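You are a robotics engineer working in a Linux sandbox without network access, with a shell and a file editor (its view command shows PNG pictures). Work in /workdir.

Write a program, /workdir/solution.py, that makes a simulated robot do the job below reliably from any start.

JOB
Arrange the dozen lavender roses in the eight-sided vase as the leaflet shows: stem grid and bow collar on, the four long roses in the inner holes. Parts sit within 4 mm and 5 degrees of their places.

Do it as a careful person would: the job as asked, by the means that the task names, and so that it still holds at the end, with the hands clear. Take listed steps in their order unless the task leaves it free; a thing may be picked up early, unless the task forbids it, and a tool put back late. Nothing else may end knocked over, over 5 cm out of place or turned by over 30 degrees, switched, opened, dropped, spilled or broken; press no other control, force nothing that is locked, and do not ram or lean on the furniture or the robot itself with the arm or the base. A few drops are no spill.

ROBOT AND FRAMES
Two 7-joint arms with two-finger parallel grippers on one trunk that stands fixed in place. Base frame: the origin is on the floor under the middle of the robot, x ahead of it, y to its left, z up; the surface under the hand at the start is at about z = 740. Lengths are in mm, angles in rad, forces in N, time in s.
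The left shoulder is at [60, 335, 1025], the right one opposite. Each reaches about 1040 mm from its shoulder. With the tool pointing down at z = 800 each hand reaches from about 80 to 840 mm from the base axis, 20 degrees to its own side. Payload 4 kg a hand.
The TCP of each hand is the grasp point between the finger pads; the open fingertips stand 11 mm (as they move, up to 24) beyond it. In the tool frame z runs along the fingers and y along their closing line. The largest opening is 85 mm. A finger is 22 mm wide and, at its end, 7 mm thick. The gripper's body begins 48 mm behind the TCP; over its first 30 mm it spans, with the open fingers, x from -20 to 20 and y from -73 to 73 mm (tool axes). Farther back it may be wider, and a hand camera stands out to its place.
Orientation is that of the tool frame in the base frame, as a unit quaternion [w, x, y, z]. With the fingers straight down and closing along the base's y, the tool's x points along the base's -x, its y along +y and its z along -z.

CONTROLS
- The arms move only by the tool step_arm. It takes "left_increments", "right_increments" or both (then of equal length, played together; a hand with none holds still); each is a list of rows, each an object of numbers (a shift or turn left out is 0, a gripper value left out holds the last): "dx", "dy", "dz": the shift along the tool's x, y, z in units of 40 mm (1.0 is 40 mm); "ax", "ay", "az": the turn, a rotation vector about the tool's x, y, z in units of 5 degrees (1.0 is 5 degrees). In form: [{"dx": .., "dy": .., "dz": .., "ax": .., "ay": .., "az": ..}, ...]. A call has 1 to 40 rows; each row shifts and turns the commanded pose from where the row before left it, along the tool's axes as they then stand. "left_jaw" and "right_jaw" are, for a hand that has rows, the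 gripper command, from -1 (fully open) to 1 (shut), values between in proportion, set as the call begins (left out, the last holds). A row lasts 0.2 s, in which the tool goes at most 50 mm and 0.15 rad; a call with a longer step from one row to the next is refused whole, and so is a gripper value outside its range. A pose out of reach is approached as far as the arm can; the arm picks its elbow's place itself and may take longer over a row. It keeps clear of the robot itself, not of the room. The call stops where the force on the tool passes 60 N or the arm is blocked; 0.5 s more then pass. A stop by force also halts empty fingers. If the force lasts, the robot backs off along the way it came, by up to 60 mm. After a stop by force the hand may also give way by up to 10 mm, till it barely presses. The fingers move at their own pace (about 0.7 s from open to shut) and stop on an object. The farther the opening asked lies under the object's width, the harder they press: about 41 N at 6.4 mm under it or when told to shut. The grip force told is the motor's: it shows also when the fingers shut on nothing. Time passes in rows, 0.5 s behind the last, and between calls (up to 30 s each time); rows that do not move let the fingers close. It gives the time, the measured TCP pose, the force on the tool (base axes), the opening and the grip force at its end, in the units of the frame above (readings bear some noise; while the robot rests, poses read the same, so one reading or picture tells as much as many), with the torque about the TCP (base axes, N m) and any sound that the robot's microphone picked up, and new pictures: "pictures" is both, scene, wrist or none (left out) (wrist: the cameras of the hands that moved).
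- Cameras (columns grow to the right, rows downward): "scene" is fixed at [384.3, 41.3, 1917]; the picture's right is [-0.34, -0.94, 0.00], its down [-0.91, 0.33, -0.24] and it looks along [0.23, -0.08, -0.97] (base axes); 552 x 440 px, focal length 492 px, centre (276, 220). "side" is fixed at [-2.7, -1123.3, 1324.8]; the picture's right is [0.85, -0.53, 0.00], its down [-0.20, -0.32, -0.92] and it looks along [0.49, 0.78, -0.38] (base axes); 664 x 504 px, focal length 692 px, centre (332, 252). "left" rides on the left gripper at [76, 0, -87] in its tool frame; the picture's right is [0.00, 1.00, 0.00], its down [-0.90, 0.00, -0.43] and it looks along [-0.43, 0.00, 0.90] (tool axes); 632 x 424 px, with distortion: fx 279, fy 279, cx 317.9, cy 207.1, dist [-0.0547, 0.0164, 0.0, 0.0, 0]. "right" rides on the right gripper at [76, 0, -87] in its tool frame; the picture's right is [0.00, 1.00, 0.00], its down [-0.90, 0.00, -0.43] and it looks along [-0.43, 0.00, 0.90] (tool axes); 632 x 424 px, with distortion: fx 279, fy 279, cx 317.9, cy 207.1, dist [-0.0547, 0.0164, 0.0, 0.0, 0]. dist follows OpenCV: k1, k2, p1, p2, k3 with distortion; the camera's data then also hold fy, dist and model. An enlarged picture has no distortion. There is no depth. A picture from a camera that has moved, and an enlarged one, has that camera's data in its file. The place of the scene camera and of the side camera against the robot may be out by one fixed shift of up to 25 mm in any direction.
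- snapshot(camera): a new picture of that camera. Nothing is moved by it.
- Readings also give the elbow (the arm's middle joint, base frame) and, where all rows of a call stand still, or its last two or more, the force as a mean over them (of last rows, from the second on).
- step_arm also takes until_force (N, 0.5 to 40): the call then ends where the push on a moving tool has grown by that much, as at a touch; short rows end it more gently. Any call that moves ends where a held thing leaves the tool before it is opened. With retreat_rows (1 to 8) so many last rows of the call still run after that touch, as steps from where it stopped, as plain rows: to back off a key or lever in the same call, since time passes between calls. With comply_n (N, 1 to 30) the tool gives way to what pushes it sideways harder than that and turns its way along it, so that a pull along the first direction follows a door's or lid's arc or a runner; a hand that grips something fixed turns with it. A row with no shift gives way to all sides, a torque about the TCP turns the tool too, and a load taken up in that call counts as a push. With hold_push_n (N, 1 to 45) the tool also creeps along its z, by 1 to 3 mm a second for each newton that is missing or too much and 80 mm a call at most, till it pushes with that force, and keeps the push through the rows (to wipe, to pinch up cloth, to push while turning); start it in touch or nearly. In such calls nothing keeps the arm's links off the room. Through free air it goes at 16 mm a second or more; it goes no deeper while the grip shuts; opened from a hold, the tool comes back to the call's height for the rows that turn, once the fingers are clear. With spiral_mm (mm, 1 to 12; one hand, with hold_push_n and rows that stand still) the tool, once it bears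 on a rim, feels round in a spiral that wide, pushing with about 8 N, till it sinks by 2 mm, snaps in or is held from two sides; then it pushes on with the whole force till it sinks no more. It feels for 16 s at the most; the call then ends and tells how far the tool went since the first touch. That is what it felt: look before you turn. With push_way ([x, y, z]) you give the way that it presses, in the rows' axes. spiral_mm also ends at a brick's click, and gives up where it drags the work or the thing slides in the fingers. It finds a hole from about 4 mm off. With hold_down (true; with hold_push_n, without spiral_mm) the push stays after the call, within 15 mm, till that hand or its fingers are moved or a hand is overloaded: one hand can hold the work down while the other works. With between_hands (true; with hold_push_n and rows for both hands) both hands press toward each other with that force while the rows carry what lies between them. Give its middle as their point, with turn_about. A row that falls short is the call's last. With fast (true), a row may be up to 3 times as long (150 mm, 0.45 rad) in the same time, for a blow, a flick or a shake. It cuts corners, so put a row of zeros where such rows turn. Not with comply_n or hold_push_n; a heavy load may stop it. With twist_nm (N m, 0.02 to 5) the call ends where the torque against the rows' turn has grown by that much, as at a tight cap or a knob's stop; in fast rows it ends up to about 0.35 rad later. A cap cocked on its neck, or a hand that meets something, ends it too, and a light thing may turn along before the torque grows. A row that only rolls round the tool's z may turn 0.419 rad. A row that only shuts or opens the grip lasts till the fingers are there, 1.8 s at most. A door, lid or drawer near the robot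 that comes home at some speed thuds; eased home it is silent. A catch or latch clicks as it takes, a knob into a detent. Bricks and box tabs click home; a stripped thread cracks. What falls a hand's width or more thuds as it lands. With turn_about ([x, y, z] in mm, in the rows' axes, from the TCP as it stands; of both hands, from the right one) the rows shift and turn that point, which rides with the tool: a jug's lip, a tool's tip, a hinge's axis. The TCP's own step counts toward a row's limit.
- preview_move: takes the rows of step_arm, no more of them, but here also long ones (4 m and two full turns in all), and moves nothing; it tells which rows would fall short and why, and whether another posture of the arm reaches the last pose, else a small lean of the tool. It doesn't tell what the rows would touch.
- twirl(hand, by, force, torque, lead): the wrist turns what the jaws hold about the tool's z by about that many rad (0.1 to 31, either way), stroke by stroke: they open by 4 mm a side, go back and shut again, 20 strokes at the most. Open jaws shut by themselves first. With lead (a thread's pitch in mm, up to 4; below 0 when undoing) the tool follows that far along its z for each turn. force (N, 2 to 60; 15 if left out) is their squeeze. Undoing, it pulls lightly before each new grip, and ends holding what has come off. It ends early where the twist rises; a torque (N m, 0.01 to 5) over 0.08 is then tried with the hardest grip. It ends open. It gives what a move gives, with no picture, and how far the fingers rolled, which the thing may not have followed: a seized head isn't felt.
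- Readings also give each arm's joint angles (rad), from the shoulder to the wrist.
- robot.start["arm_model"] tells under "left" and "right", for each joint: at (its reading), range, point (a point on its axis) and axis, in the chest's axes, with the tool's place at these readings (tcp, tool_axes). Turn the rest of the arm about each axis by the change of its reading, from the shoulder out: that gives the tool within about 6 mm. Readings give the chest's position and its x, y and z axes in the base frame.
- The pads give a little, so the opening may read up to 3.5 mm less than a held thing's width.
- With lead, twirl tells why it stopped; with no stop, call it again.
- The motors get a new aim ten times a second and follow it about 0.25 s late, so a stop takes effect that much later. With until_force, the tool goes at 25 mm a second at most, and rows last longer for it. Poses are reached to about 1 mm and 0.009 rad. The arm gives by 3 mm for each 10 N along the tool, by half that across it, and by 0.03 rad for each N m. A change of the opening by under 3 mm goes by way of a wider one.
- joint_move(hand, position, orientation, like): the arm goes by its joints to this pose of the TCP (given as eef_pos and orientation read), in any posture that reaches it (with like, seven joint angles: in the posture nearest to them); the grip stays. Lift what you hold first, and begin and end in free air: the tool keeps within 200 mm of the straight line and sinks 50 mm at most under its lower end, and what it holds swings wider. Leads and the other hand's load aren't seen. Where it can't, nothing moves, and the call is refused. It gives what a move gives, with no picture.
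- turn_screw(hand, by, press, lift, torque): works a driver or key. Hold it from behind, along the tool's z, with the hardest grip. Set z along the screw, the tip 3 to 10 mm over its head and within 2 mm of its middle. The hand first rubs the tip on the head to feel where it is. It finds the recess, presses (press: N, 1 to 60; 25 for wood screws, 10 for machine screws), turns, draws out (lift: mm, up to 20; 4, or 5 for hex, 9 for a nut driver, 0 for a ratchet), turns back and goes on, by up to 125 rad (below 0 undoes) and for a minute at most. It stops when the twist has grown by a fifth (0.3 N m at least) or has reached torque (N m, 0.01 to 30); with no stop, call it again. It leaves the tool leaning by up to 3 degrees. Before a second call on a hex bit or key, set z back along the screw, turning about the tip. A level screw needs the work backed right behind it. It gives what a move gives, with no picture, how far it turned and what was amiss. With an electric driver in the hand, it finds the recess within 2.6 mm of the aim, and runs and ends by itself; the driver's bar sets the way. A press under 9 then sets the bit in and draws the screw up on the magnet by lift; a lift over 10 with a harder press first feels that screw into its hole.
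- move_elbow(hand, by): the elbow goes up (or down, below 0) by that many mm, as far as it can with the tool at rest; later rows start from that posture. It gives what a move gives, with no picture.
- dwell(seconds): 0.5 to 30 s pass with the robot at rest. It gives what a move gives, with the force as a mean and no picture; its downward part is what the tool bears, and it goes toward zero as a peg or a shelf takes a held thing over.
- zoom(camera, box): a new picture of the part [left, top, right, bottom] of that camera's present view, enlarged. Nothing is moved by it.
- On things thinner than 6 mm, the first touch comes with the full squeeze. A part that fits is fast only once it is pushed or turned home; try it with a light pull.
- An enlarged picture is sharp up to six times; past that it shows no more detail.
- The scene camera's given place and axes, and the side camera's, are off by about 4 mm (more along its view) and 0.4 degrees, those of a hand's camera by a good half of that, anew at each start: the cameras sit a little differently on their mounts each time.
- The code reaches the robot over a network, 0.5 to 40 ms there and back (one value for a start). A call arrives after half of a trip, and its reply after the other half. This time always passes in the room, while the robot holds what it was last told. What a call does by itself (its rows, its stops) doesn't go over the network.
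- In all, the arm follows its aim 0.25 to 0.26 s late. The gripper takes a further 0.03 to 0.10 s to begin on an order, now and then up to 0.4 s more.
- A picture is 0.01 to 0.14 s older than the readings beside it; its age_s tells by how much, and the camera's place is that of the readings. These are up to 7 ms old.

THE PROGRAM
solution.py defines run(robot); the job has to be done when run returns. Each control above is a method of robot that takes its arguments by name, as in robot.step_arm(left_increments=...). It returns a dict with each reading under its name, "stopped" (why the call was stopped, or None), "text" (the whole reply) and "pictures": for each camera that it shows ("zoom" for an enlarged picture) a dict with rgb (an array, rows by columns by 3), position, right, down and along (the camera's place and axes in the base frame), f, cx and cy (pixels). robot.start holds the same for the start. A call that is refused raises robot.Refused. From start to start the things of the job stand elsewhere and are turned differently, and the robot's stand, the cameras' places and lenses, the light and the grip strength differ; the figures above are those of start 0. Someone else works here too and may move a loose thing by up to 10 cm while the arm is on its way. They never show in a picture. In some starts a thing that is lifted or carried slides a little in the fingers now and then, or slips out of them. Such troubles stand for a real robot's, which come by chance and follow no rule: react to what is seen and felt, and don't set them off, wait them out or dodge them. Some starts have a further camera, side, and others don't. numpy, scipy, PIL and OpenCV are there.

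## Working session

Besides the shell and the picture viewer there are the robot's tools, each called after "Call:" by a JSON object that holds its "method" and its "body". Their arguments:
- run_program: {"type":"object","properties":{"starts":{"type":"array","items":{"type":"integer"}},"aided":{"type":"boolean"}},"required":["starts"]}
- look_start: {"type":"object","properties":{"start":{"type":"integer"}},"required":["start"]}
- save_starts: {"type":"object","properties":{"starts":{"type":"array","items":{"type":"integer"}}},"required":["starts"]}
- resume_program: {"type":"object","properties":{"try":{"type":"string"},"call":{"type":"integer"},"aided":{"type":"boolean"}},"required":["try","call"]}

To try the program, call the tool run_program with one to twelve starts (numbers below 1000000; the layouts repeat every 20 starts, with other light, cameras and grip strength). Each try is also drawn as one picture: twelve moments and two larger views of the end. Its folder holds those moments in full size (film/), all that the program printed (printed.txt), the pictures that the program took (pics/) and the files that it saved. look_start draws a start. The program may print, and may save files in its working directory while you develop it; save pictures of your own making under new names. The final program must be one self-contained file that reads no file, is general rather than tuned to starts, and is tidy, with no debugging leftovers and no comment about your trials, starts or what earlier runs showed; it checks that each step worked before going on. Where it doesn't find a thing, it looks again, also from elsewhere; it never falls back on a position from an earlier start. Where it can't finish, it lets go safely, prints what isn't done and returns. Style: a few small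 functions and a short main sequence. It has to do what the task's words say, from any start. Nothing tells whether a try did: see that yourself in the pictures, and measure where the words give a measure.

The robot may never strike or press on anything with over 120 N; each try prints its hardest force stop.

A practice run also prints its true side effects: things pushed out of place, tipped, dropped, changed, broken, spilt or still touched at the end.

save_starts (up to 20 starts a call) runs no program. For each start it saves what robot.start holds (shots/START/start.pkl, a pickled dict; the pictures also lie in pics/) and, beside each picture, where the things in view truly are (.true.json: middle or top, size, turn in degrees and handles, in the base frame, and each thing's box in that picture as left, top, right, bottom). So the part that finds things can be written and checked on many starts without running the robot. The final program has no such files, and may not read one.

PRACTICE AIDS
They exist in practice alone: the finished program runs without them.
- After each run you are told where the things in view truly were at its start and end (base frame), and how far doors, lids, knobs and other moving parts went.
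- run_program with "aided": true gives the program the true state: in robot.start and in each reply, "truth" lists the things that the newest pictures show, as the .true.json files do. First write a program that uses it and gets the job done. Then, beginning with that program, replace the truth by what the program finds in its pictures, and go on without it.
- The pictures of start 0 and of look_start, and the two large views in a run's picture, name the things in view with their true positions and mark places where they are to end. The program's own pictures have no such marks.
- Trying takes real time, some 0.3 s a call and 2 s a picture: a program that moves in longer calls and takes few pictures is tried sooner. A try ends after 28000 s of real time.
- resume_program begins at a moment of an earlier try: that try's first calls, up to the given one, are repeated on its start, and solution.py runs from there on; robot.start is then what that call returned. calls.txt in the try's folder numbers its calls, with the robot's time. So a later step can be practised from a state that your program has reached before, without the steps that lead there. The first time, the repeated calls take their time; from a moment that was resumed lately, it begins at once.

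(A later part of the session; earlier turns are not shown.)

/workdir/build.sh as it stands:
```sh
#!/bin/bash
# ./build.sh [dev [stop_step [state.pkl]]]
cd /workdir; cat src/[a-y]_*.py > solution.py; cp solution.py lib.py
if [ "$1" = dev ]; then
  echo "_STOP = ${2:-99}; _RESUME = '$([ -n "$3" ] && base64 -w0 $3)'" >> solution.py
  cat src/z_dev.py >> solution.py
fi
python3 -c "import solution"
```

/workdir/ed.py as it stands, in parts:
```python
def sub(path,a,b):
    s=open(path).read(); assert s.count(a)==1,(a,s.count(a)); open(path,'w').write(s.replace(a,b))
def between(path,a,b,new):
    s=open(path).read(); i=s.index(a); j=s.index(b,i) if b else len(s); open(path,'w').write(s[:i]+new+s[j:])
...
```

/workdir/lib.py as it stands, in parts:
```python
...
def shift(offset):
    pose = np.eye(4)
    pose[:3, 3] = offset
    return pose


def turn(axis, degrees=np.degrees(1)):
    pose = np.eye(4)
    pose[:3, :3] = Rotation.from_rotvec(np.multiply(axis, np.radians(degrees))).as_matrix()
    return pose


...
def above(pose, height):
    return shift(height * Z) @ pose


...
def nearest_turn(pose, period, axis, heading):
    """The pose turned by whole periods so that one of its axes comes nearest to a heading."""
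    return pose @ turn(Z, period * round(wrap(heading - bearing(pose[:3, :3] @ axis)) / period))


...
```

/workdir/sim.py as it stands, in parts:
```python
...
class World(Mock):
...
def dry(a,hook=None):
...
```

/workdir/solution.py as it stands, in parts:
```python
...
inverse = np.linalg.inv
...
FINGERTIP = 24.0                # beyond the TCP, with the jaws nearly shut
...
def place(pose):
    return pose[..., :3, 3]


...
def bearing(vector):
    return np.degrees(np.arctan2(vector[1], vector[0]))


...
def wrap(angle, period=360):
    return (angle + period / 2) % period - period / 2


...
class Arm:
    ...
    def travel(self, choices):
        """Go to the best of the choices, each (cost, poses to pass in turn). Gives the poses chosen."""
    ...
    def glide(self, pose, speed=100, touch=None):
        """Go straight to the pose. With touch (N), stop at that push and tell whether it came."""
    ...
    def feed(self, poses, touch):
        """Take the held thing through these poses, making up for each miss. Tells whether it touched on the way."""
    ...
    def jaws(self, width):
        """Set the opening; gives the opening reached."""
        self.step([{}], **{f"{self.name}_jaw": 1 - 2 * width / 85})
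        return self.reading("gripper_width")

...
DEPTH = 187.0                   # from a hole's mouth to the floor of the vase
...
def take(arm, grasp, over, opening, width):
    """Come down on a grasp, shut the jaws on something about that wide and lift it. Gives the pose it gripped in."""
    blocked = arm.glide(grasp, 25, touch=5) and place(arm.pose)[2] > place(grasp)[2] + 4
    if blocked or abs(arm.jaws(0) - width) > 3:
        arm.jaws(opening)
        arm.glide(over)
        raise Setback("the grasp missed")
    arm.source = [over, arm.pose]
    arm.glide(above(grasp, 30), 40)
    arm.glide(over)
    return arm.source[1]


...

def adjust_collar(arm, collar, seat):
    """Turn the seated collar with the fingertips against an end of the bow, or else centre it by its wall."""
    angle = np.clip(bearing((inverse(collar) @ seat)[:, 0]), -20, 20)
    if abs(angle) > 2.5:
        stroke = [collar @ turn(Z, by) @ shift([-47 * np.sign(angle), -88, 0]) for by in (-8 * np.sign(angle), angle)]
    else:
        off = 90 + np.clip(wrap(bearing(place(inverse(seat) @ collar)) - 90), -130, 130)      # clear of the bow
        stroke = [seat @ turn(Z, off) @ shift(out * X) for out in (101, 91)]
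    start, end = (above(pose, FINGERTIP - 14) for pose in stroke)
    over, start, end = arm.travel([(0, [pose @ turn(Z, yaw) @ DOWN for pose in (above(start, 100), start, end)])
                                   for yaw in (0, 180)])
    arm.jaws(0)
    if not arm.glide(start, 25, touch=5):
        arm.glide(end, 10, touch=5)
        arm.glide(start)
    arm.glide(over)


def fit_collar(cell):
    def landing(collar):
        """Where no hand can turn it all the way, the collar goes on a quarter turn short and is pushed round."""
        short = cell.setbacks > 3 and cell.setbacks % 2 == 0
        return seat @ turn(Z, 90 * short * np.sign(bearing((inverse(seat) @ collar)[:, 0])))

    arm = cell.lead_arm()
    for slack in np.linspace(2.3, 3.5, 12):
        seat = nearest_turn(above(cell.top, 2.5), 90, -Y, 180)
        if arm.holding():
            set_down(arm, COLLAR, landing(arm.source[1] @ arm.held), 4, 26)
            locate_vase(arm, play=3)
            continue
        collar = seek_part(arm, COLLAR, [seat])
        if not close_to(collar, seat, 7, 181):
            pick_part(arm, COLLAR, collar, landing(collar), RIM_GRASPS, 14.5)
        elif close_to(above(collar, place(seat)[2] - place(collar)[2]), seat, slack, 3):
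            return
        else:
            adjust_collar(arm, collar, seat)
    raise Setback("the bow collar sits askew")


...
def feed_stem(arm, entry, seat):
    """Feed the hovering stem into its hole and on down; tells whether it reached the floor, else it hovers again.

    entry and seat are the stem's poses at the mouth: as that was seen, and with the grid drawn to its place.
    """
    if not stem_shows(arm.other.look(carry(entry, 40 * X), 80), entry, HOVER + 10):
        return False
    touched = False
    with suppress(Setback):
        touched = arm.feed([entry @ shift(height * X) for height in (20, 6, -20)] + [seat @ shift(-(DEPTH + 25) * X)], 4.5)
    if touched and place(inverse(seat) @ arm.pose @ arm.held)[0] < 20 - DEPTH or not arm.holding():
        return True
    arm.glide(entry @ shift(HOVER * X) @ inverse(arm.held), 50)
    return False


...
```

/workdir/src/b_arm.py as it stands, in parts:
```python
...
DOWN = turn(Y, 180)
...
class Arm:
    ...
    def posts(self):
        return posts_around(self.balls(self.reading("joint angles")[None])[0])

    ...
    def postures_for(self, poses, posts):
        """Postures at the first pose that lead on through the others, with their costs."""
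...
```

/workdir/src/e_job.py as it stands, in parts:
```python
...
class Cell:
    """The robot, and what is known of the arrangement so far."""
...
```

```bash
cd /workdir && cat src/c_vision* src/d_roses*; cat ed.py; cat src/z_dev.py
```

```text
# ---------------------------------------------------------------- pictures

def greenness(logs):
    """Above 0 for stems and leaves, below 0 for lavender things; blind to shade."""
    return logs @ np.float32([-0.6, 1, -0.4])


class View:
    """A picture with its camera. bias and mount correct the camera's given pose, tint its colour cast."""

    def __init__(self, picture, bias=np.zeros(3), mount=np.eye(4), tint=None):
        self.logs = np.log(cv2.GaussianBlur(np.float32(picture["rgb"]), (0, 0), 0.8) + 12)
        self.tint = np.median(self.logs, axis=(0, 1)) if tint is None else tint
        self.logs -= self.tint + np.median(self.logs - self.tint)
        self.given = frame(picture["position"], np.array(picture["right"]), picture["along"])
        self.pose = shift(bias) @ self.given @ mount
        self.focal = np.array([picture["f"], picture.get("fy", picture["f"])])
        self.centre = np.array([picture["cx"], picture["cy"]]) - 0.5
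        self.bend = picture.get("dist", (0, 0))

    def pixels(self, points):
        seen = carry(inverse(self.pose), points)
        flat = seen[..., :2] / np.maximum(seen[..., 2:], 1)
        spread = np.minimum((flat ** 2).sum(-1, keepdims=True), 4)
        return flat * (1 + self.bend[0] * spread + self.bend[1] * spread ** 2) * self.focal + self.centre

    def sample(self, pixels):
        """Log colours at rows of pixels; nan outside the picture."""
        return cv2.remap(self.logs, np.float32(np.clip(pixels, -9, 9999)), None, cv2.INTER_LINEAR,
                         borderValue=(np.nan,) * 3)

    def flatten(self, plane, xs, ys):
        """The picture laid onto the xy plane of a pose, indexed by x and y."""
        mesh = np.dstack(np.meshgrid(xs, ys, [0], indexing="ij"))
        return self.sample(self.pixels(carry(plane, mesh)))

    def at_height(self, point, height):
        """Where the line of sight through the point has that height."""
        sight = point - place(self.pose)
        return point + sight * (height - point[2]) / sight[2]

    def edges(self, outline, reach):
        """For each (point, point next along) the nearest strong edge, its normal, and whether there is one."""
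        pixels, ahead = np.moveaxis(self.pixels(outline), 1, 0)
        normals = unit((ahead - pixels)[:, ::-1] * [1, -1])[:, None]
        offsets = np.linspace(-reach, reach, 81)
        probes = pixels[:, None] + offsets[:, None] * normals
        contrast = np.nan_to_num(norm(self.sample(probes + normals) - self.sample(probes - normals)))
        best = (contrast * (1 - 0.5 * (offsets / reach) ** 2)).argmax(1)
        each = np.arange(len(best))
        return probes[each, best], normals[:, 0], (contrast[each, best] > 0.08) & (np.abs(offsets[best]) < reach)


# ---------------------------------------------------------------- vase, grid and collar

def circle(radius, count, middle=(0, 0, 0)):
    angles = np.linspace(0, 2 * np.pi, count, endpoint=False)[:, None] + [0, 0.01]
    return radius * np.dstack([np.cos(angles), np.sin(angles), 0 * angles]) + middle


def octagon(radius):
    corners = circle(radius, 8)[:, 0]
    shares = np.linspace(0.06, 0.94, 14)[:, None, None] + [[0], [0.01]]
    return np.concatenate([a + shares * (b - a) for a, b in zip(corners, np.roll(corners, -1, 0))])


@dataclass
class Part:
    """A part's frame lies in the middle of its top face, with x toward a corner; the bow is at -y."""
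    name: str
    outline: np.ndarray
    height: float               # over the table
    period: int                 # the outline repeats after this turn


# Each hole: the length of its rose, and its mouth in the grid's frame with z along the bore.
HOLES = ([(LONG, turn(Z, 45 + 90 * k) @ shift(24.2 * X) @ turn(Y, 3.4)) for k in range(4)]
         + [(SHORT, turn(Z, 22.5 + 45 * k) @ shift(49.6 * X) @ turn(Y, 7.9)) for k in range(8)])
VASE = Part("vase", np.r_[octagon(73.7), octagon(68.7)], 200, 45)
MOUTHS = Part("grid on the vase", np.concatenate([circle(6.7, 14, place(mouth)) for _, mouth in HOLES]), 206, 90)
GRID = Part("stem grid", np.r_[octagon(75), MOUTHS.outline], 42, 90)
KNOT = circle(5.5, 24, (0, -88.1, -13.6))
COLLAR = Part("bow collar", np.r_[circle(65.2, 90), circle(79.5, 90, (0, 0, -1.2)), KNOT], 30.4, 1)
SHIFTED, LEVEL, ANYHOW = (0, 1, 2), (0, 1, 2, 5), (0, 1, 2, 3, 4, 5)


def edge_field(along_x, along_y):
    """Edge directions as doubled angles, so that light-to-dark equals dark-to-light."""
    return np.stack([along_x ** 2 - along_y ** 2, 2 * along_x * along_y], -1)


def match_part(view, part, near, span):
    """The best match of the part lying level within span of a point, at that point's height: (score, pose)."""
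    cell, half = 2.0, 43
    steps = np.arange(-span // cell - half, span // cell + half + 1) * cell
    flat = view.flatten(shift(near), steps, steps)
    field = np.nan_to_num(edge_field(*np.gradient(flat, axis=(0, 1))).sum(2))
    field = cv2.GaussianBlur(field / (norm(field)[..., None] + 0.01), (0, 0), 0.8)
    found = []
    for yaw in range(0, part.period, 3):
        points, ahead = np.moveaxis(carry(turn(Z, yaw), part.outline)[..., :2], 1, 0)
        template = np.zeros((2 * half + 1, 2 * half + 1, 2), np.float32)
        np.add.at(template, tuple(np.rint(points / cell + half).astype(int).T), -edge_field(*unit(ahead - points).T))
        _, score, _, (j, i) = cv2.minMaxLoc(cv2.matchTemplate(field, template, cv2.TM_CCORR))
        found.append((score / len(points), shift(near + [steps[i + half], steps[j + half], 0]) @ turn(Z, yaw)))
    return max(found, key=lambda entry: entry[0])


def fit_part(views, part, pose, free, reaches=(10, 7, 5, 4, 4)):
    """Draw the part's outline onto the edges seen. Gives its pose and the share that fits in the worst view.

    free tells which of the three shifts and three turns may change.
    """
    def posed(values):
        six = np.zeros(6)
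        six[list(free)] = values
        return pose @ nudge(six * np.repeat([1, 0.01], 3))

    def misses(values):
        points = carry(posed(values), part.outline[:, 0])
        return [np.where(seen, ((view.pixels(points) - found) * normals).sum(1), 9)
                for view, (found, normals, seen) in zip(views, edges)]

    values = np.zeros(len(free))
    for reach in reaches:
        edges = [view.edges(carry(posed(values), part.outline), reach) for view in views]
        values = least_squares(lambda v: np.concatenate(misses(v) + [v / 10]), values,
                               loss="cauchy", f_scale=reach / 6).x
    return posed(values), min(np.mean(np.abs(miss) < 1) for miss in misses(values))


def fit_mount(views, grids):
    """How a camera must sit for the grid poses seen in its views to be one: (mount, grid, worst miss in mm)."""
    holes = np.array([place(mouth) for _, mouth in HOLES])
    seen = [carry(inverse(view.pose) @ grid, holes) for view, grid in zip(views, grids)]

    def posed(values):
        return nudge(values[:6] * [2, 2, 4, 0.004, 0.004, 0.004]), shift(values[6:9]) @ turn(Z, values[9])

    def misses(values):
        mount, grid = posed(values)
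        return np.cross([carry(inverse(view.given @ mount) @ grid, holes) for view in views], unit(np.array(seen)))

    start = np.r_[np.zeros(6), place(grids[0]), bearing(grids[0][:3, 0])]
    values = least_squares(lambda v: np.r_[misses(v).ravel(), 0.4 * v[:6]], start).x
    return *posed(values), norm(misses(values)).max()


def turn_to_bow(view, ring):
    """The collar's pose: the ring's, turned so that the bow is at -y."""
    poses = [ring @ turn(Z, yaw) for yaw in np.arange(0, 360, 0.5)]
    along = np.arange(-48, 49)
    colours = np.array([view.flatten(pose @ shift(-11 * Z), along, [-88, -89, -90]).mean(1) for pose in poses])
    lavender, light, out = greenness(colours) < -0.1, np.nan_to_num(colours.mean(2)), np.abs(along)
    loops = lavender[:, out < 35].mean(1) - 0.3 * lavender[:, out > 42].mean(1)
    knot = light[:, out < 4].mean(1) - light[:, (out > 6) & (out < 12)].mean(1)
    return poses[(loops * (1 + np.tanh(knot))).argmax()]


def see_part(view, part, rough, free=LEVEL):
    """The exact pose of a part that is roughly at this one, and the share of its outline that fits."""
    matches = [match_part(view, part, place(rough) + rise * Z, 60)[1] for rise in (0, -7, 7)]
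    poses = [rough] + [nearest_turn(pose, part.period, X, bearing(rough[:, 0])) for pose in matches]
    return max((fit_part([view], part, turn_to_bow(view, pose) if part is COLLAR else pose, free) for pose in poses),
               key=lambda fit: fit[1])


# ---------------------------------------------------------------- roses

BLOOM_RADIUS = 25.0
LEAFY = 165.0                   # the length that leaves and bloom take up
BLOOM_INSET = 13.0              # the bloom's widest place lies this far short of the rose's length


@dataclass
class Rose:
    """A rose's frame lies at its cut end, with x toward the bloom."""
    length: float
    pose: np.ndarray

    def gap(self, point):
        """How far a point is from the lying rose, seen from above."""
        along, aside, _ = carry(inverse(self.pose), point)
        return min(np.hypot(along - np.clip(along, start, self.length), aside) - radius
                   for start, radius in ((0, STEM_RADIUS), (self.length - LEAFY + 20, 20)))


def rose_balls(length, start=0):
    """Balls that cover a rose in its own frame, from x = start on."""
    stem = [[x, 0, 0, 8] for x in np.arange(start, length - 150, 30)]
    leaves_and_bloom = [[length - back, 0, 0, min(26, LEAFY - back)] for back in range(25, 150, 30)]
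    return np.array(stem + leaves_and_bloom)


def find_roses(view, middle):
    """The roses that lie on the table: each is a bloom with leaves and a thin green line leading away."""
    cell, steps = 2.0, np.arange(-800, 800, 2.0)
    level = np.array([middle[0], middle[1], TABLE + 13])
    flat = view.flatten(shift(level), steps, steps)
    flat -= np.nanmedian(flat[250:550, 200:600], axis=(0, 1))
    green = np.nan_to_num(greenness(flat))
    ridge = cv2.morphologyEx(green, cv2.MORPH_TOPHAT, cv2.getStructuringElement(cv2.MORPH_ELLIPSE, (9, 9)))
    bare = (np.ptp(flat, axis=2) < 0.2) & (np.abs(green) < 0.06) & (flat.mean(2) > -0.7)
    evidence = np.float32(np.clip(np.minimum(ridge, green) / 0.15, 0, 1.3) - bare)
    inside = cv2.distanceTransform(np.uint8(green < -0.12), cv2.DIST_L2, 5) * cell
    inside = cv2.GaussianBlur(inside, (0, 0), 2)
    blooms = np.argwhere((inside > 12) & (inside == cv2.dilate(inside, np.ones((21, 21)))))

    headings = np.repeat(circle(1, 900)[:, 0, :2], 7, 0)
    asides = headings[:, ::-1] * [1, -1] * np.tile(np.arange(-9, 10, 3), 900)[:, None]
    along = np.arange(50, LONG - 25, 4)
    leafy, stem, further = along < 160, (along > 180) & (along < SHORT - 25), along > SHORT + 2
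    roses = []
    for bloom in blooms:
        lines = np.float32(bloom + (asides[:, None] + along[:, None] * headings[:, None]) / cell)[..., ::-1]
        votes, greens = (cv2.remap(layer, lines, None, cv2.INTER_LINEAR) for layer in (evidence, green))
        scores = votes[:, stem].mean(1) * ((greens[:, leafy] > 0.1).mean(1) > 0.7)
        goes_on = (votes[:, further] > 0.3).mean(1)
        best = (scores * (1 + 0.3 * goes_on)).argmax()
        ends_short = goes_on[best] < 0.2 and votes[best, further][:7].mean() < -0.3
        if scores[best] > 0.45 and (ends_short or goes_on[best] > 0.5):
            length = SHORT if ends_short else LONG
            top = level + np.r_[steps[bloom] + asides[best], 0]
            end = view.at_height(top + (length - BLOOM_INSET) * np.r_[headings[best], 0], TABLE + STEM_RADIUS)
            top = view.at_height(top, TABLE + BLOOM_RADIUS)
            roses.append(Rose(length, frame(top, top - end, Z) @ shift((BLOOM_INSET - length) * X)))
    return roses


def trace_stem(view, plane, grip, swing):
    """Find a stem that lies about the x axis of a plane, with its cut end near the origin.

    It passes within 15 mm of the axis at x = grip and may be turned by swing degrees.
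    Gives the plane moved onto the stem, or None.
    """
    xs, ys = np.arange(-120.0, grip - 10, 2), np.arange(-240, 240.1, 0.5)
    strip = cv2.GaussianBlur(view.flatten(plane, xs, ys), (1, 3), 0)
    green = greenness(strip)
    looks = np.dstack([strip.mean(2), 3 * green])
    facing = abs(unit(carry(inverse(plane), place(view.pose))[1:])[1])
    beside = int(round((STEM_RADIUS + 2.5) / facing / 0.5))
    contrast = np.minimum(*[norm(looks - np.roll(looks, way * beside, 1)) for way in (1, -1)])
    evidence = np.tanh(contrast / 0.4) * np.clip(green / 0.12, 0, 1)

    offsets, angles = np.array(list(product(np.arange(-15, 15.1), np.radians(np.arange(-swing, swing, 0.2))))).T
    lines = offsets[:, None] + np.tan(angles)[:, None] * (xs - grip)
    votes = evidence[np.arange(len(xs)), np.clip(np.rint((lines - ys[0]) / 0.5).astype(int), 0, len(ys) - 1)]
    best = np.nansum(votes[:, xs > 0], 1).argmax()
    typical = np.nanpercentile(np.r_[votes[best, xs > 30], 0], 60)
    if typical < 0.4:
        return None
    end = xs[np.nancumsum(votes[best] - 0.4 * typical).argmin()]
    line = lines[best]
    for _ in range(3):
        rows, columns = np.nonzero((np.abs(ys - line[:, None]) < 4) & (xs[:, None] > end) & (evidence > 0.1))
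        slope, offset = np.polyfit(xs[rows], ys[columns], 1, w=evidence[rows, columns])
        line = offset + slope * xs
    return plane @ shift([end, offset + slope * end, 0]) @ turn(np.arctan(slope) * Z)


def stem_shows(view, pose, start):
    """Whether a stem runs along the x axis of the pose, from x = start on."""
    facing = frame(place(pose), pose[:3, 0], place(view.pose) - place(pose))
    colours = view.flatten(facing, start + np.arange(45), [-1.5, 0, 1.5])
    return ((greenness(colours) > 0.1) & (colours.mean(2) < -0.1)).mean(0).max() > 0.7


def bloom_offset(views, middle):
    """How far a standing bloom is from that middle, as a level vector; it takes views from two sides."""
    steps = np.arange(-60, 60.1, 0.5)
    radii = np.hypot(*np.meshgrid(steps, steps))
    disc = np.float32(np.clip(BLOOM_RADIUS - radii, -3, 3) * (radii < BLOOM_RADIUS + 7))
    ways, asides = [], []
    for view in views:
        sight = middle - place(view.pose)
        facing = frame(middle, np.cross(sight, Z), sight)
        lavender = np.float32(greenness(view.flatten(facing, steps, steps)) < -0.12)
        ways.append(facing[:3, 0])
        asides.append(steps[(cv2.filter2D(lavender, -1, disc) * (radii < 25)).max(1).argmax()])
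    return np.linalg.pinv(ways) @ asides


def sub(path,a,b):
    s=open(path).read(); assert s.count(a)==1,(a,s.count(a)); open(path,'w').write(s.replace(a,b))
def between(path,a,b,new):
    s=open(path).read(); i=s.index(a); j=s.index(b,i) if b else len(s); open(path,'w').write(s[:i]+new+s[j:])
H,A,V,R,J,D=['src/%s.py'%n for n in 'a_head b_arm c_vision d_roses e_job z_dev'.split()]


# ======================= DEV HOOKS
import time as _time, functools as _ft
np.set_printoptions(precision=1, suppress=True, linewidth=200)
_G = {}
def _fmt(v):
    if isinstance(v, np.ndarray) and v.shape == (4, 4):
        return f"<{place(v)} {np.round(Rotation.from_matrix(v[:3, :3]).as_euler('ZYX', degrees=True), 1)}>"
    if isinstance(v, Rose): return f"Rose{v.length:.0f}{_fmt(v.pose)}"
    if isinstance(v, (Arm, Part)): return v.name
    if isinstance(v, tuple): return '(' + ' '.join(map(_fmt, v)) + ')'
    if isinstance(v, (float, np.floating)): return f"{v:.2f}"
    if isinstance(v, (list, View, Cell, range)) or callable(v): return ''
    return str(v)
def _t(): return f"{_G['cell'].state['time']:.0f}/{_G['spy'].n}" if 'cell' in _G else ''
def _truth():
    new = []
    for t in _G['cell'].state.get('truth') or []:
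        k = (t['name'][:5], *t['centre'], t['yaw'], t['tilt'])
        if not any(o[0] == k[0] and max(abs(a - b) for a, b in zip(o[1:4], k[1:4])) < 2.5 for o in _G.setdefault('seen', [])):
            _G['seen'].append(k); new.append(k)
    if new and _G['spy'].n > 3: print('      TRUE', ' '.join('%s(%d,%d,%d y%d t%d)' % k for k in new))
def _wrap(name, args=True):
    f = globals().get(name)
    if f is None: return
    def g(*a, **k):
        if _G.get('quiet'): return f(*a, **k)
        try:
            _G['quiet'] = name in ('see_part',); r = f(*a, **k); _G['quiet'] = False
        except Setback as e:
            _G['quiet'] = False
            print(_t(), name, 'SETBACK', e); _truth(); raise
        print(_t(), name, ' '.join(_fmt(x) for x in a if args or not isinstance(x, (np.ndarray, Rose, tuple))), '->', _fmt(r), flush=True)
        if 'cell' in _G: _truth()
        return r
    globals()[name] = g
for _n in 'match_part see_part fit_mount fit_part take seek_rose insert_rose stem_shows put_back adjust_collar see_held_rose bloom_offset straighten_rose'.split(): _wrap(_n, False)
_mh = measure_held_part
def measure_held_part(arm, part):
    global fit_part
    fp, S = fit_part, []
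    def g(*a): r = fp(*a); S.append(r[1]); return r
    fit_part = g; _G['quiet'] = True
    try: _mh(arm, part)
    finally: fit_part = fp; _G['quiet'] = False; print(_t(), 'held part', _fmt(arm.held), 'shares', _fmt(tuple(sorted(S[:-1])[-3:] + S[-1:])))
_mr = measure_rose
def measure_rose(arm, length):
    try: _mr(arm, length)
    finally: print(_t(), 'held', _fmt(arm.held))
_init = Cell.__init__
import pickle as _pk, base64 as _b64
def _ci(self, robot):
    if _RESUME:
        d = _pk.loads(_b64.b64decode(_RESUME))
        st = dict(d['start']); st.update(robot.start); st['pictures'] = {h: robot.snapshot(camera=h)['pictures'][h] for h in d['cams']}
        robot.start = st; robot.n += d['n']; _G['skip'] = _G['done'] = d['done']
    _init(self, robot); _G['cell'] = self
    if _RESUME:
        self.top, self.middle, self.planted, self.crown = d['top'], d['middle'], d['planted'], VASE if d['done'] < 2 else MOUTHS
        for k, a in self.arms.items(): a.bias, a.mount, a.aim = d['arms'][k]
    _truth()
_persist = persist
def persist(step, c, *a, **k):
    if _G.get('skip'): _G['skip'] -= 1; return
    if _G.get('done', 0) >= _STOP: raise SystemExit
    st = c.robot.start
    _pk.dump(dict(start={k: st[k] for k in ('arm_model', 'chest axes', 'chest position')}, cams=list(st['pictures']), n=c.robot.n, done=_G.setdefault('done', 0), top=c.top, middle=c.middle, planted=c.planted,
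                  arms={k: (a.bias, a.mount, a.aim) for k, a in c.arms.items()}), open(f"state{_G['done']:02d}_{c.robot.n}.pkl", 'wb'))
    print('=====', _t(), 'step', _G['done'], step.__name__, _fmt(a), _fmt(c.top))
    def g(c, *a):
        try: return step(c, *a)
        except Setback as e: print(_t(), '!!!!! SETBACK', e); raise
    g.__name__ = step.__name__
    r = _persist(g, c, *a, **k); _G['done'] += 1
    return r
Cell.__init__ = _ci
_glide = Arm.glide
def _gl(self, pose, speed=100, touch=None):
    r = _glide(self, pose, speed, touch)
    if touch: print('   ', _t(), 'glide touch', r, place(self.pose), 'left', place(self.pose) - place(pose), 'F', self.reading('wrist_force'), 'w', self.reading('gripper_width'))
    if r and norm(place(self.pose) - place(pose)) > 45:
        print('    JAM', _t()); c = self.cell; self.look(); self.other.look(place(c.top), 70)
        for cam in ('scene', 'side'):
            if cam in c.robot.start['pictures']:
                u = View(c.robot.start['pictures'][cam]).pixels(place(self.pose) + 100 * Z); w = 110
                try: c.robot.zoom(camera=cam, box=np.clip([u - w, u + w], 0, [552, 440]).astype(int).ravel().tolist())
                except c.robot.Refused: pass
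    return r
Arm.glide = _gl
class _Spy:
    def __init__(s, r): s.r, s.start, s.Refused, s.n = r, r.start, r.Refused, 0
    def __getattr__(s, n):
        def f(**k):
            try: o = getattr(s.r, n)(**k)
            except s.Refused as e: print('   REFUSED', n, e); raise
            s.n += 1
            for l in o['text'].split('\n'):
                if l.startswith('heard'): print('   ', o['time'], s.n, n, l)
            for h in ('left', 'right'):
                w, was = o.get(h + '_gripper_width'), _G.get('w' + h, 85)
                if w is not None and abs(w - was) > 1.8:
                    _G['w' + h] = w
                    if h + '_jaw' not in k: print('    WIDTH', o['time'], s.n, n, h, was, '->', w, o[h + '_eef_pos'])
            if o['stopped'] and 'as was asked' not in o['stopped']: print('    STOP', o['time'], s.n, n, o['stopped'])
            return o
        return f
_run = run
def run(robot):
    _G['spy'] = _Spy(robot); t0 = _time.time()
    try: _run(_G['spy'])
    except SystemExit: pass
    except Setback as e: print('GAVE UP', e)
    finally:
        c = _G['cell']
        print('mounts', [(a.name, a.bias, _fmt(a.mount)) for a in c.arms.values()], 'real', round(_time.time() - t0), 'cpu', round(_time.process_time()))
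        if 'side' in _G['spy'].start['pictures']: robot.snapshot(camera='side')
        print('END', ' '.join('%s(%d,%d,%d y%d t%d)' % (t['name'][:5], *t['centre'], t['yaw'], t['tilt']) for t in robot.snapshot(camera='scene').get('truth') or []))
        print('\n' * 2600)
```

```bash
cd /workdir && cat sim.py t32.py ends.py; cat log.sh brief.sh; ./log.sh 034_start0 200 | tail -60
```

```text
"""kinematic dry run with fake vision: python3 sim.py first last [seed]"""
import os; os.environ['OMP_NUM_THREADS']=os.environ['OPENBLAS_NUM_THREADS']='1'
import sys,json,time,traceback,numpy as np,lib,cv2
cv2.setNumThreads(1)
from lib import *
from mock import Mock
np.set_printoptions(precision=2,suppress=True,linewidth=200)
def truth(n): return json.load(open(f'shots/{n}/pics/000_scene.true.json'))['things']
class World(Mock):
    def __init__(s,n,seed):
        Mock.__init__(s,n); T=truth(n); r=np.random.default_rng([seed,n]); s.cell=None
        v=[t for t in T if 'vase' in t['name']][0]; s.v=np.r_[v['centre'][:2],0.]
        s.P={'vase':shift(s.v+940*Z)@turn(Z,v['yaw']),'stem grid':shift(s.v+[-158,0,782])@turn(Z,-68),'bow collar':shift(s.v+[180,0,770.4])@turn(Z,90)}
        s.R=[Rose(SHORT,shift(s.v+[-232,y*k,743.5])@turn(Y,-2.5)) for y in(118,178,238,328) for k in(1,-1)]+[Rose(LONG,shift(s.v+[496,y*k,743.5])@turn(Z,180)@turn(Y,-1.8)) for y in(283,372) for k in(1,-1)]
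        if seed:
            for k,sg in(('stem grid',-1),('bow collar',1)): s.P[k]=shift([sg*r.uniform(0,50),r.uniform(-45,45),0])@s.P[k]@turn(Z,r.normal(0,8))
            s.P['vase']=shift(np.r_[r.uniform(-25,25,2)*[1.4,2],0])@s.P['vase']@turn(Z,r.uniform(-22,22)*.2)
            for R in s.R:
                if r.random()<.3: R.pose=shift(np.r_[r.uniform(-90,90),r.uniform(-25,25),0])@R.pose
        s.hold={'left':None,'right':None}
    def step_arm(s,**k):
        st=Mock.step_arm(s,**k); st['stopped']=None
        for h in s.hold:
            if h+'_jaw' in k:
                arm=s.cell.arms[1 if h=='left' else -1]; w=(1-k[h+'_jaw'])*42.5; p=place(arm.pose)
                if w<1 and not s.hold[h]:
                    c=[(norm(p-place(s.P['stem grid'])-27*Z),'stem grid',17),(abs(norm(p-place(s.P['bow collar']))-73),'bow collar',14.3)]+[(norm(carry(inverse(R.pose),p)[1:])-20,i,6.2) for i,R in enumerate(s.R)]
                    d,o,ww=min(c,key=lambda e:e[0])
                    if d<10: w=ww; s.hold[h]=(o,inverse(arm.pose)@s.get(o))
                elif s.hold[h]: s.sync(); s.hold[h]=None
                st[h+'_gripper_width']=w
            if h+'_increments' in k and 'until_force' in k and s.hold[h] and isinstance(s.hold[h][0],int):
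                s.sync()
                if place(s.R[s.hold[h][0]].pose)[2]<762: st['stopped']='as was asked'
        return st
    def joint_move(s,**k): s.st['stopped']=None; return Mock.joint_move(s,**k)
    def get(s,o): return s.P[o] if isinstance(o,str) else s.R[o].pose
    def sync(s):
        s.cell.state=s.st
        for h,e in s.hold.items():
            if e:
                p=s.cell.arms[1 if h=='left' else -1].pose@e[1]
                if isinstance(e[0],str): s.P[e[0]]=p
                else: s.R[e[0]].pose=p
    def part(s,part):
        s.sync(); n='stem grid' if part is MOUTHS else part.name; p=s.P[n].copy()
        if n!='vase' and p[2,3]>900 and not any(e and e[0]==n for e in s.hold.values()): p[2,3]=946 if n=='stem grid' else 948.5; s.P[n]=p
        return p
class FV:
    def __init__(s,pose): s.pose=s.given=pose
def dry(a,hook=None):
    n,seed=a; W=World(n,seed); lib.match_part=match_part; c=W.cell=lib.Cell(W); log=[]
    lib.Arm.look=lambda self,*a,**k: FV(self.pose@CAMERA)
    lib.match_part=lambda v,part,near,span:(.7,W.part(part))
    lib.see_part=lambda v,part,rough,*a:(W.part(part) if part is COLLAR else nearest_turn(W.part(part),part.period,X,bearing(rough[:,0])),.9*(norm(place(rough)-place(W.part(part)))<70))
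    lib.fit_part=lambda v,part,rough,*a:lib.see_part(v,part,rough)
    lib.fit_mount=lambda v,g:(np.eye(4),g[0],0)
    lib.find_roses=lambda v,m:[R for R in W.R if abs(R.pose[2,0])<.3]
    lib.trace_stem=lambda v,plane,*a:plane
    B=[0]
    def bo(v,m): B[0]+=1; return unit((m-place(c.top))*[1,1,0])*11*(B[0]<5)
    lib.bloom_offset=bo
    lib.stem_shows=lambda *a:True; lib.print=lambda t:t.startswith('Not') and log.append(t)
    S=lib.straighten_rose
    def straighten(*a):
        try: S(*a)
        except Setback as e: log.append(f'straighten{a[1]} {e}'); raise
    lib.straighten_rose=straighten
    if hook: hook(W,c)
    t0=time.process_time()
    P=lib.persist; I=[0]
    def persist(step,c,*a):
        def g(c,*a):
            try: return step(c,*a)
            except Setback as e:
                log.append(f"{I[0]}:{str(e)[4:30]}@"+'>'.join(f.name for f in traceback.extract_tb(e.__traceback__)[-3:-1])); raise
        P(g,c,*a); I[0]+=1
    lib.persist=persist; lib.Cell=lambda r:c
    try: lib.run(W)
    except Setback: log.append('GAVE UP')
    return f"{n}/{seed} {W.v[:2]} t={W.st['time']} cpu={time.process_time()-t0:.0f} "+' | '.join(f'{e} x{log.count(e)}' for e in dict.fromkeys(log))
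if __name__=='__main__':
    from multiprocessing import Pool
    with Pool(maxtasksperchild=1) as p:
        for r in p.imap(dry,[(int(n),int(s)) for s in sys.argv[2].split(',') for n in sys.argv[1].split(',')]): print(r,flush=True)
from sim import *
def go(a):
    H=[]
    def hook(W,c):
        lib.planting_order=lambda c:[]; lib.dress_roses=lambda c:None
        for arm in c.arms.values(): arm.random=np.random.default_rng(a[1])
        T=lib.Arm.travel; R=lib.Arm.route
        def route(arm,goal,posts):
            r=R(arm,goal,posts); L.append(goal); return r
        L=[]
        def travel(arm,ch):
            L.clear()
            try: return T(arm,ch)
            except Setback:
                H.append(f"   {arm.name} now {arm.reading('joint angles')} goals {np.array(L)[:2].round(2).tolist()} held {arm.holding()}"); raise
        lib.Arm.travel=travel; lib.Arm.route=route
    return dry(a,hook),H
from multiprocessing import Pool
with Pool(maxtasksperchild=1) as p:
    for r,h in p.imap(go,[(n,s) for s in range(4) for n in (0,1,3,4,5,8,9,10,11,12)]): print(r); h and print('\n'.join(h[:2]))
from dev_end import *
D={
105:((448,91,-69),(449,90,-69),(443,89,-69),[464,124,416,108,483,75,433,59],[492,131,508,88,408,133,451,149,490,48,390,92,406,49,448,31]),
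120:((550,-10,-67),(551,-12,-67),(545,-13,-65),[566,21,518,1,584,-25,540,-45],[508,30,610,-11,592,31,550,48,551,-71,593,-53,492,-12,509,-54]),
143:((500,90,-68),(500,89,-68),(493,87,-65),[515,121,467,100,531,74,487,58],[458,130,559,88,542,130,500,148,500,30,542,47,441,89,458,48]),
168:((450,90,-68),(451,90,-70),(444,86,-69),[467,122,418,107,484,72,434,55],[411,134,510,87,495,129,455,149,449,31,490,46,392,93,407,50]),
192:((450,-10,-68),(451,-12,-68),(444,-15,-66),[465,22,418,4,483,-26,436,-45],[409,30,510,-11,493,29,452,47,451,-71,493,-53,392,-11,408,-53]),
}
#MORE
for k,v in D.items():
    if len(sys.argv)<2 or k>=int(sys.argv[1]): report(str(k),mk(*v))
#!/bin/bash
grep -h -v -e '^$' -e '^\.\.\.' -e '^  *\(File\|~\)' -e 'vase 350' /workdir/runs/$1/printed.txt | cut -c1-${2:-200}
#!/bin/bash
# brief.sh NNN : setbacks, stops and sounds of each start of a run
for d in /workdir/runs/$1*; do echo "## $(basename $d)"; awk '/^=====/{s=$4} /!!!!!|JAM|WIDTH|STOP|heard|REFUSED|GAVE|Error|askew|ot done/{print "["s"] "$0} /^mounts/{print "   "$(NF-3),$(NF-2),$(NF-1),$NF}' $d/printed.txt | cut -c1-150 | uniq -c; tail -1 $d/calls.txt; done
    369/167 glide touch False [ 526.8 -105.7  958.3] left [-0.4 -0.1 -0.1] F [ 0.5 -0.7  0.4] w 0.0
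372/169 adjust_collar right -> None
      TRUE bow c(544,-13,933 y-43 t0)
376/172 see_part  bow collar -> (<[549.   -7.8 948.4] [-42.6   0.    0. ]> 0.72)
    385/175 glide touch False [ 537.9 -107.2  957.2] left [ 0.2 -0.3 -1.2] F [ 0.3 -0.6 -0.2] w 0.0
    391/176 glide touch False [492.5 -90.3 957.3] left [-0.  -0.3 -1.1] F [ 0.2 -1.2  0.2] w 0.0
394/178 adjust_collar right -> None
      TRUE bow c(544,-10,933 y-65 t0)
406/183 see_part  bow collar -> (<[551.2  -7.2 948.4] [-65.2   0.    0. ]> 0.74)
406/183 adjust_collar SETBACK the right arm finds no clear way
406/183 !!!!! SETBACK the right arm finds no clear way
fit collar: the right arm finds no clear way
408/185 see_part  bow collar -> (<[551.5  -7.1 948.3] [-64.8   0.    0. ]> 0.74)
    417/188 glide touch False [503.4 -95.3 957.7] left [-0.2 -0.6 -0.6] F [-0.3 -0.1 -1. ] w 0.1
    419/189 glide touch False [488.2 -84.3 958.4] left [-0.  -0.1  0.1] F [ 0.9  0.  -0.1] w 0.1
422/191 adjust_collar right -> None
426/194 see_part  bow collar -> (<[552.5  -7.5 948.5] [-70.1   0.    0. ]> 0.74)
    434/197 glide touch False [456.3  20.2 957.5] left [-0.4 -0.2 -1. ] F [0.7 0.2 0.1] w 0.1
    437/198 glide touch False [453.2   1.6 957.7] left [-0.  -0.7 -0.8] F [ 0.1 -1.4  0. ] w 0.1
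440/200 adjust_collar right -> None
443/203 see_part  bow collar -> (<[553.9 -11.4 948.5] [-66.9   0.    0. ]> 0.72)
443/203 adjust_collar SETBACK the right arm finds no clear way
443/203 !!!!! SETBACK the right arm finds no clear way
fit collar: the right arm finds no clear way
451/206 see_part  bow collar -> (<[553.9 -10.9 948.4] [-66.2   0.    0. ]> 0.83)
451/206 adjust_collar SETBACK the left arm finds no clear way
451/206 !!!!! SETBACK the left arm finds no clear way
fit collar: the left arm finds no clear way
454/208 see_part  bow collar -> (<[553.8 -10.9 948.5] [-66.5   0.    0. ]> 0.83)
454/208 adjust_collar SETBACK the left arm finds no clear way
454/208 !!!!! SETBACK the left arm finds no clear way
fit collar: the left arm finds no clear way
459/211 see_part  bow collar -> (<[554.1 -10.8 948.6] [-66.7   0.    0. ]> 0.73)
459/211 adjust_collar SETBACK the right arm finds no clear way
459/211 !!!!! SETBACK the right arm finds no clear way
fit collar: the right arm finds no clear way
462/213 see_part  bow collar -> (<[554.  -11.3 948.6] [-66.5   0.    0. ]> 0.74)
462/213 adjust_collar SETBACK the right arm finds no clear way
462/213 !!!!! SETBACK the right arm finds no clear way
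fit collar: the right arm finds no clear way
477/218 see_part  bow collar -> (<[553.6 -11.1 948.1] [-66.8   0.    0. ]> 0.80)
477/218 adjust_collar SETBACK the left arm finds no clear way
477/218 !!!!! SETBACK the left arm finds no clear way
fit collar: the left arm finds no clear way
479/220 see_part  bow collar -> (<[553.6 -11.1 948.1] [-66.6   0.    0. ]> 0.79)
479/220 adjust_collar SETBACK the left arm finds no clear way
479/220 !!!!! SETBACK the left arm finds no clear way
fit collar: the left arm finds no clear way
491/225 see_part  bow collar -> (<[554.2 -11.  948.1] [-66.5   0.    0. ]> 0.80)
491/225 adjust_collar SETBACK the right arm finds no clear way
491/225 !!!!! SETBACK the right arm finds no clear way
fit collar: the right arm finds no clear way
497/228 see_part  bow collar -> (<[554.  -11.4 947.9] [-66.4   0.    0. ]> 0.72)
497/228 adjust_collar SETBACK the right arm finds no clear way
497/228 !!!!! SETBACK the right arm finds no clear way
fit collar: the right arm finds no clear way
Not done: 'fit collar' and what follows it; 0 of 12 roses are in the vase.
===== 497/228 step 2 withdraw () <[550.6 -10.4 944.5] [22.5  0.   0. ]>
mounts [('left', array([ 1. ,  1.1, -0.8]), '<[-0.2  0.6 -5.6] [-0.1 -0.  -0.3]>'), ('right', array([ 0. ,  0. , -0.1]), '<[-0.7  1.5 -2.2] [ 0.  -0.1  0. ]>')] real 720 cpu 93
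END eight(550,-10,840 y-68 t0) stem (550,-10,938 y-68 t0) bow c(547,-14,933 y-67 t0) long (696,362,754 y180 t88) long (696,273,754 y180 t88) long (696,-293,754 y180 t88) long (695,-382,754 y180 t88) s
```

```bash
cd /workdir && ./build.sh && cat t33.py; cat > t34.py <<'E'
from sim import *
for n in (0,4,1,12):
    W=World(n,0); c=W.cell=lib.Cell(W); c.top=above(W.P['vase'],6); seat=nearest_turn(above(c.top,2.5),90,-Y,180)
    print('layout',n,W.v)
    for name,tilts,h in (('down',[0],100),('down60',[0],60),('tilt',[-20],100),('tilt60',[-20],60)):
        for arm in c.arms.values():
            s=''
            for off in range(-40,221,20):
                st=[seat@turn(Z,off)@shift(o*X) for o in (101,91)]
                ok=any(arm.postures_for([p@turn(Y,t)@shift(10*Z)@turn(Z,yaw)@DOWN for p in (above(st[0],h),*st)],c.posts()) for yaw in (0,180) for t in tilts)
                s+='#' if ok else '.'
            b=''
            for sg in (1,-1):
              for a in (-20,0,20):
                st=[seat@turn(Z,a+by)@shift([-47*sg,-88,0]) for by in (-8*sg,10*sg)]
                ok=any(arm.postures_for([p@turn(X,t)@shift(10*Z)@turn(Z,yaw)@DOWN for p in (above(st[0],h),*st)],c.posts()) for yaw in (0,180) for t in tilts)
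                b+='#' if ok else '.'
            print(f'  {name:8}{arm.name:6}',s,b)
E
python3 t34.py
```

```text
from sim import *
def go(a):
    n,dx,dy,vx,vy=a; W=World(n,0); c=W.cell=lib.Cell(W); c.top=shift([vx,vy,6])@W.P['vase']
    for arm in c.arms.values(): park(arm)
    seat=nearest_turn(above(c.top,2.5),90,-Y,180); pose=shift([dx-6.5,dy,0])@W.P['bow collar']; o=[]
    for arm in c.arms.values():
        G=[g for _,g in RIM_GRASPS if arm.postures_for([above(pose@g,120),pose@g],c.posts())]
        o.append(f'{arm.name} {len(G)}:')
        for T in (0,45,90,-45,-90): o.append(f'{T}:{sum(bool(arm.postures_for([above(seat@turn(Z,T)@g,110)],c.posts())) for g in G)}')
    return a,*o
from multiprocessing import Pool
with Pool(maxtasksperchild=1) as p:
    for r in p.imap(go,[(0,0,0,0,0),(0,40,0,0,0),(0,70,0,0,0),(0,100,0,0,0),(0,0,40,0,0),(0,40,40,0,0),(0,0,0,0,45),(0,0,0,0,-45),(0,0,0,25,0),(0,-25,0,0,0)]): print(*r,flush=True)
layout 0 [550. -10.   0.]
  down    left   #......####### ######
  down    right  #####.....#### ######
  down60  left   ##.....####### ######
  down60  right  ######...##### ######
  tilt    left   ############.. ......
  tilt    right  ############## ......
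  tilt60  left   ############## ......
  tilt60  right  ############## ......
layout 4 [550.  90.   0.]
  down    left   ####.######### ######
  down    right  ###..........# ######
  down60  left   ############## ######
  down60  right  ####........## ######
  tilt    left   ############## ......
  tilt    right  ..############ ......
  tilt60  left   ############## ......
  tilt60  right  .############# ......
layout 1 [441. 143.   0.]
  down    left   ############## ######
  down    right  ######.......# ######
  down60  left   ############## ######
  down60  right  #######.....## ######
  tilt    left   ############## ......
  tilt    right  ..############ ......
  tilt60  left   ############## ......
  tilt60  right  ############## ......
layout 12 [450. -10.   0.]
  down    left   ############## ######
  down    right  ############## ######
  down60  left   ############## ######
  down60  right  ############## ######
  tilt    left   ############## ......
  tilt    right  ############## ......
  tilt60  left   ############## ......
  tilt60  right  ############## ......
```

```bash
cd /workdir && python3 - <<'E'
from ed import *
between(J,"def adjust_collar","    arm.jaws(0)\n    if not arm.glide(start",'''def adjust_collar(arm, collar, seat):
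    """Turn the seated collar with the fingertips against an end of the bow, or else centre it by its wall."""
    angle, tilts = np.clip(bearing((inverse(collar) @ seat)[:, 0]), -20, 20), [0]
    if abs(angle) > 2.5:
        stroke = [collar @ turn(Z, by) @ shift([-47 * np.sign(angle), -88, 0]) for by in (-8 * np.sign(angle), angle)]
    else:
        off = 90 + np.clip(wrap(bearing(place(inverse(seat) @ collar)) - 90), -130, 130)      # clear of the bow
        stroke, tilts = [seat @ turn(Z, off) @ shift(out * X) for out in (101, 91)], [0, 20]
    hands = [(tilt / 10, turn(Y, -tilt) @ shift((FINGERTIP - 14) * Z) @ turn(Z, yaw) @ DOWN)
             for tilt, yaw in product(tilts, (0, 180))]
    over, start, end = arm.travel([(cost, [pose @ hand for pose in (above(stroke[0], 100), *stroke)])
                                   for cost, hand in hands])
''')
sub(J,"for slack in np.linspace(2.3, 3.5, 12):","for slack in np.linspace(2.3, 3.5, 12) + cell.setbacks / 10:")
sub(J,'''    touched = False
    with suppress(Setback):
        touched = arm.feed([entry @ shift(height * X) for height in (20, 6, -20)] + [seat @ shift(-(DEPTH + 25) * X)], 4.5)
''','''    way_in, touched = [entry @ shift(height * X) for height in (20, 6, -20)], False
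    with suppress(Setback):
        touched = arm.feed([*way_in, seat @ shift(-(DEPTH + 25) * X)], 4.5)
''')
E
./build.sh; awk 'length>120' solution.py; wc solution.py; python3 -m pyflakes solution.py 2>&1 | head; time python3 sim.py 0,4,1,12 0,1
```

```text
 1179  7067 56192 solution.py
python3.13: No module named pyflakes
0/0 [550. -10.] t=747.7 cpu=85 
4/0 [550.  90.] t=767.0 cpu=86 7:right arm falls short@insert_rose>glide x1
1/0 [441. 143.] t=753.7 cpu=95 6:right arm falls short@insert_rose>glide x1 | 11:left arm falls short@follow>glide x1
12/0 [450. -10.] t=732.9 cpu=91 
0/1 [550. -10.] t=232.2 cpu=54 2:left arm finds no clear wa@fit_collar>pick_part x2 | 2:right arm finds no clear w@fit_collar>pick_part x2 | 2:left arm finds no clear wa@fit_collar>adjust_collar x4 | 2:right arm finds no clear w@fit_collar>adjust_collar x4 | Not done: 'g' and what follows it; 0 of 12 roses are in the vase. x1
4/1 [550.  90.] t=749.1 cpu=86 11:left arm finds no clear wa@plant_rose>insert_rose x4
1/1 [441. 143.] t=734.6 cpu=90 4:left arm falls short@insert_rose>glide x1 | 6:right arm falls short@insert_rose>glide x1
12/1 [450. -10.] t=752.2 cpu=77 1:left arm finds no clear wa@fit_grid>set_down x1
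real	5m48.126s
user	11m6.850s
sys	0m0.905s
```

```bash
cd /workdir && python3 - <<'E'
from ed import *
between(J,"def adjust_collar","    arm.jaws(0)\n    if not arm.glide(start",'''def adjust_collar(arm, collar, seat):
    """Turn the seated collar with the fingertips against an end of the bow, or else centre it by its wall."""
    angle = np.clip(bearing((inverse(collar) @ seat)[:, 0]), -20, 20)
    if abs(angle) > 2.5:
        way = np.sign(angle)
        stroke = [collar @ turn(Z, by) @ shift([-47 * way, -88, 0]) for by in (-8 * way, angle)]
    else:
        off = 90 + np.clip(wrap(bearing(place(inverse(seat) @ collar)) - 90), -130, 130)      # clear of the bow
        way, stroke = -1, [seat @ turn(Z, off) @ shift(out * X) for out in (101, 91)]
    hands = [(tilt / 10, turn(Y, way * tilt) @ shift((FINGERTIP - 14) * Z) @ turn(Z, yaw) @ DOWN)
             for tilt, yaw in product((0, 20), (0, 180))]
    over, start, end = arm.travel([(cost, [pose @ hand for pose in (above(stroke[0], 80), *stroke)])
                                   for cost, hand in hands])
''')
E
./build.sh; cat > t35.py <<'E'
from sim import *
def go(a):
    def hook(W,c):
        lib.planting_order=lambda c:[]; lib.dress_roses=lambda c:None
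        A=lib.adjust_collar
        def adj(arm,collar,seat):
            A(arm,collar,seat); W.P['bow collar']=collar@turn(Z,np.clip(bearing((inverse(collar)@seat)[:,0]),-20,20))
        lib.adjust_collar=adj
    return dry(a,hook)
from multiprocessing import Pool
with Pool(maxtasksperchild=1) as p:
    for r in p.imap(go,[(n,s) for s in range(1,7) for n in (0,4)]): print(r,flush=True)
E
time python3 t35.py
```

```text
0/1 [550. -10.] t=321.9 cpu=57 2:left arm finds no clear wa@fit_collar>pick_part x2 | 2:right arm finds no clear w@fit_collar>pick_part x2 | 2:left arm finds no clear wa@adj>adjust_collar x2
4/1 [550.  90.] t=174.3 cpu=28 
0/2 [550. -10.] t=196.9 cpu=42 2:left arm finds no clear wa@fit_collar>pick_part x2
4/2 [550.  90.] t=164.4 cpu=26 
0/3 [550. -10.] t=223.3 cpu=40 2:left arm finds no clear wa@fit_collar>pick_part x2
4/3 [550.  90.] t=163.4 cpu=23 
0/4 [550. -10.] t=336.3 cpu=63 1:left arm finds no clear wa@fit_grid>pick_part x2 | 2:left arm finds no clear wa@fit_collar>pick_part x2 | 2:right arm finds no clear w@fit_collar>pick_part x2 | 2:left arm finds no clear wa@adj>adjust_collar x2
4/4 [550.  90.] t=169.6 cpu=27 
0/5 [550. -10.] t=176.6 cpu=36 2:left arm finds no clear wa@fit_collar>pick_part x2
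4/5 [550.  90.] t=168.1 cpu=26 
0/6 [550. -10.] t=309.7 cpu=54 2:left arm finds no clear wa@fit_collar>pick_part x2 | 2:right arm finds no clear w@fit_collar>pick_part x2 | 2:left arm finds no clear wa@adj>adjust_collar x2
4/6 [550.  90.] t=185.0 cpu=29 
real	3m51.866s
user	7m36.739s
sys	0m0.792s
```

```bash
cd /workdir && ./build.sh && mkdir -p bak035 && cp src/* solution.py bak035/
```

```text
(no output)
```

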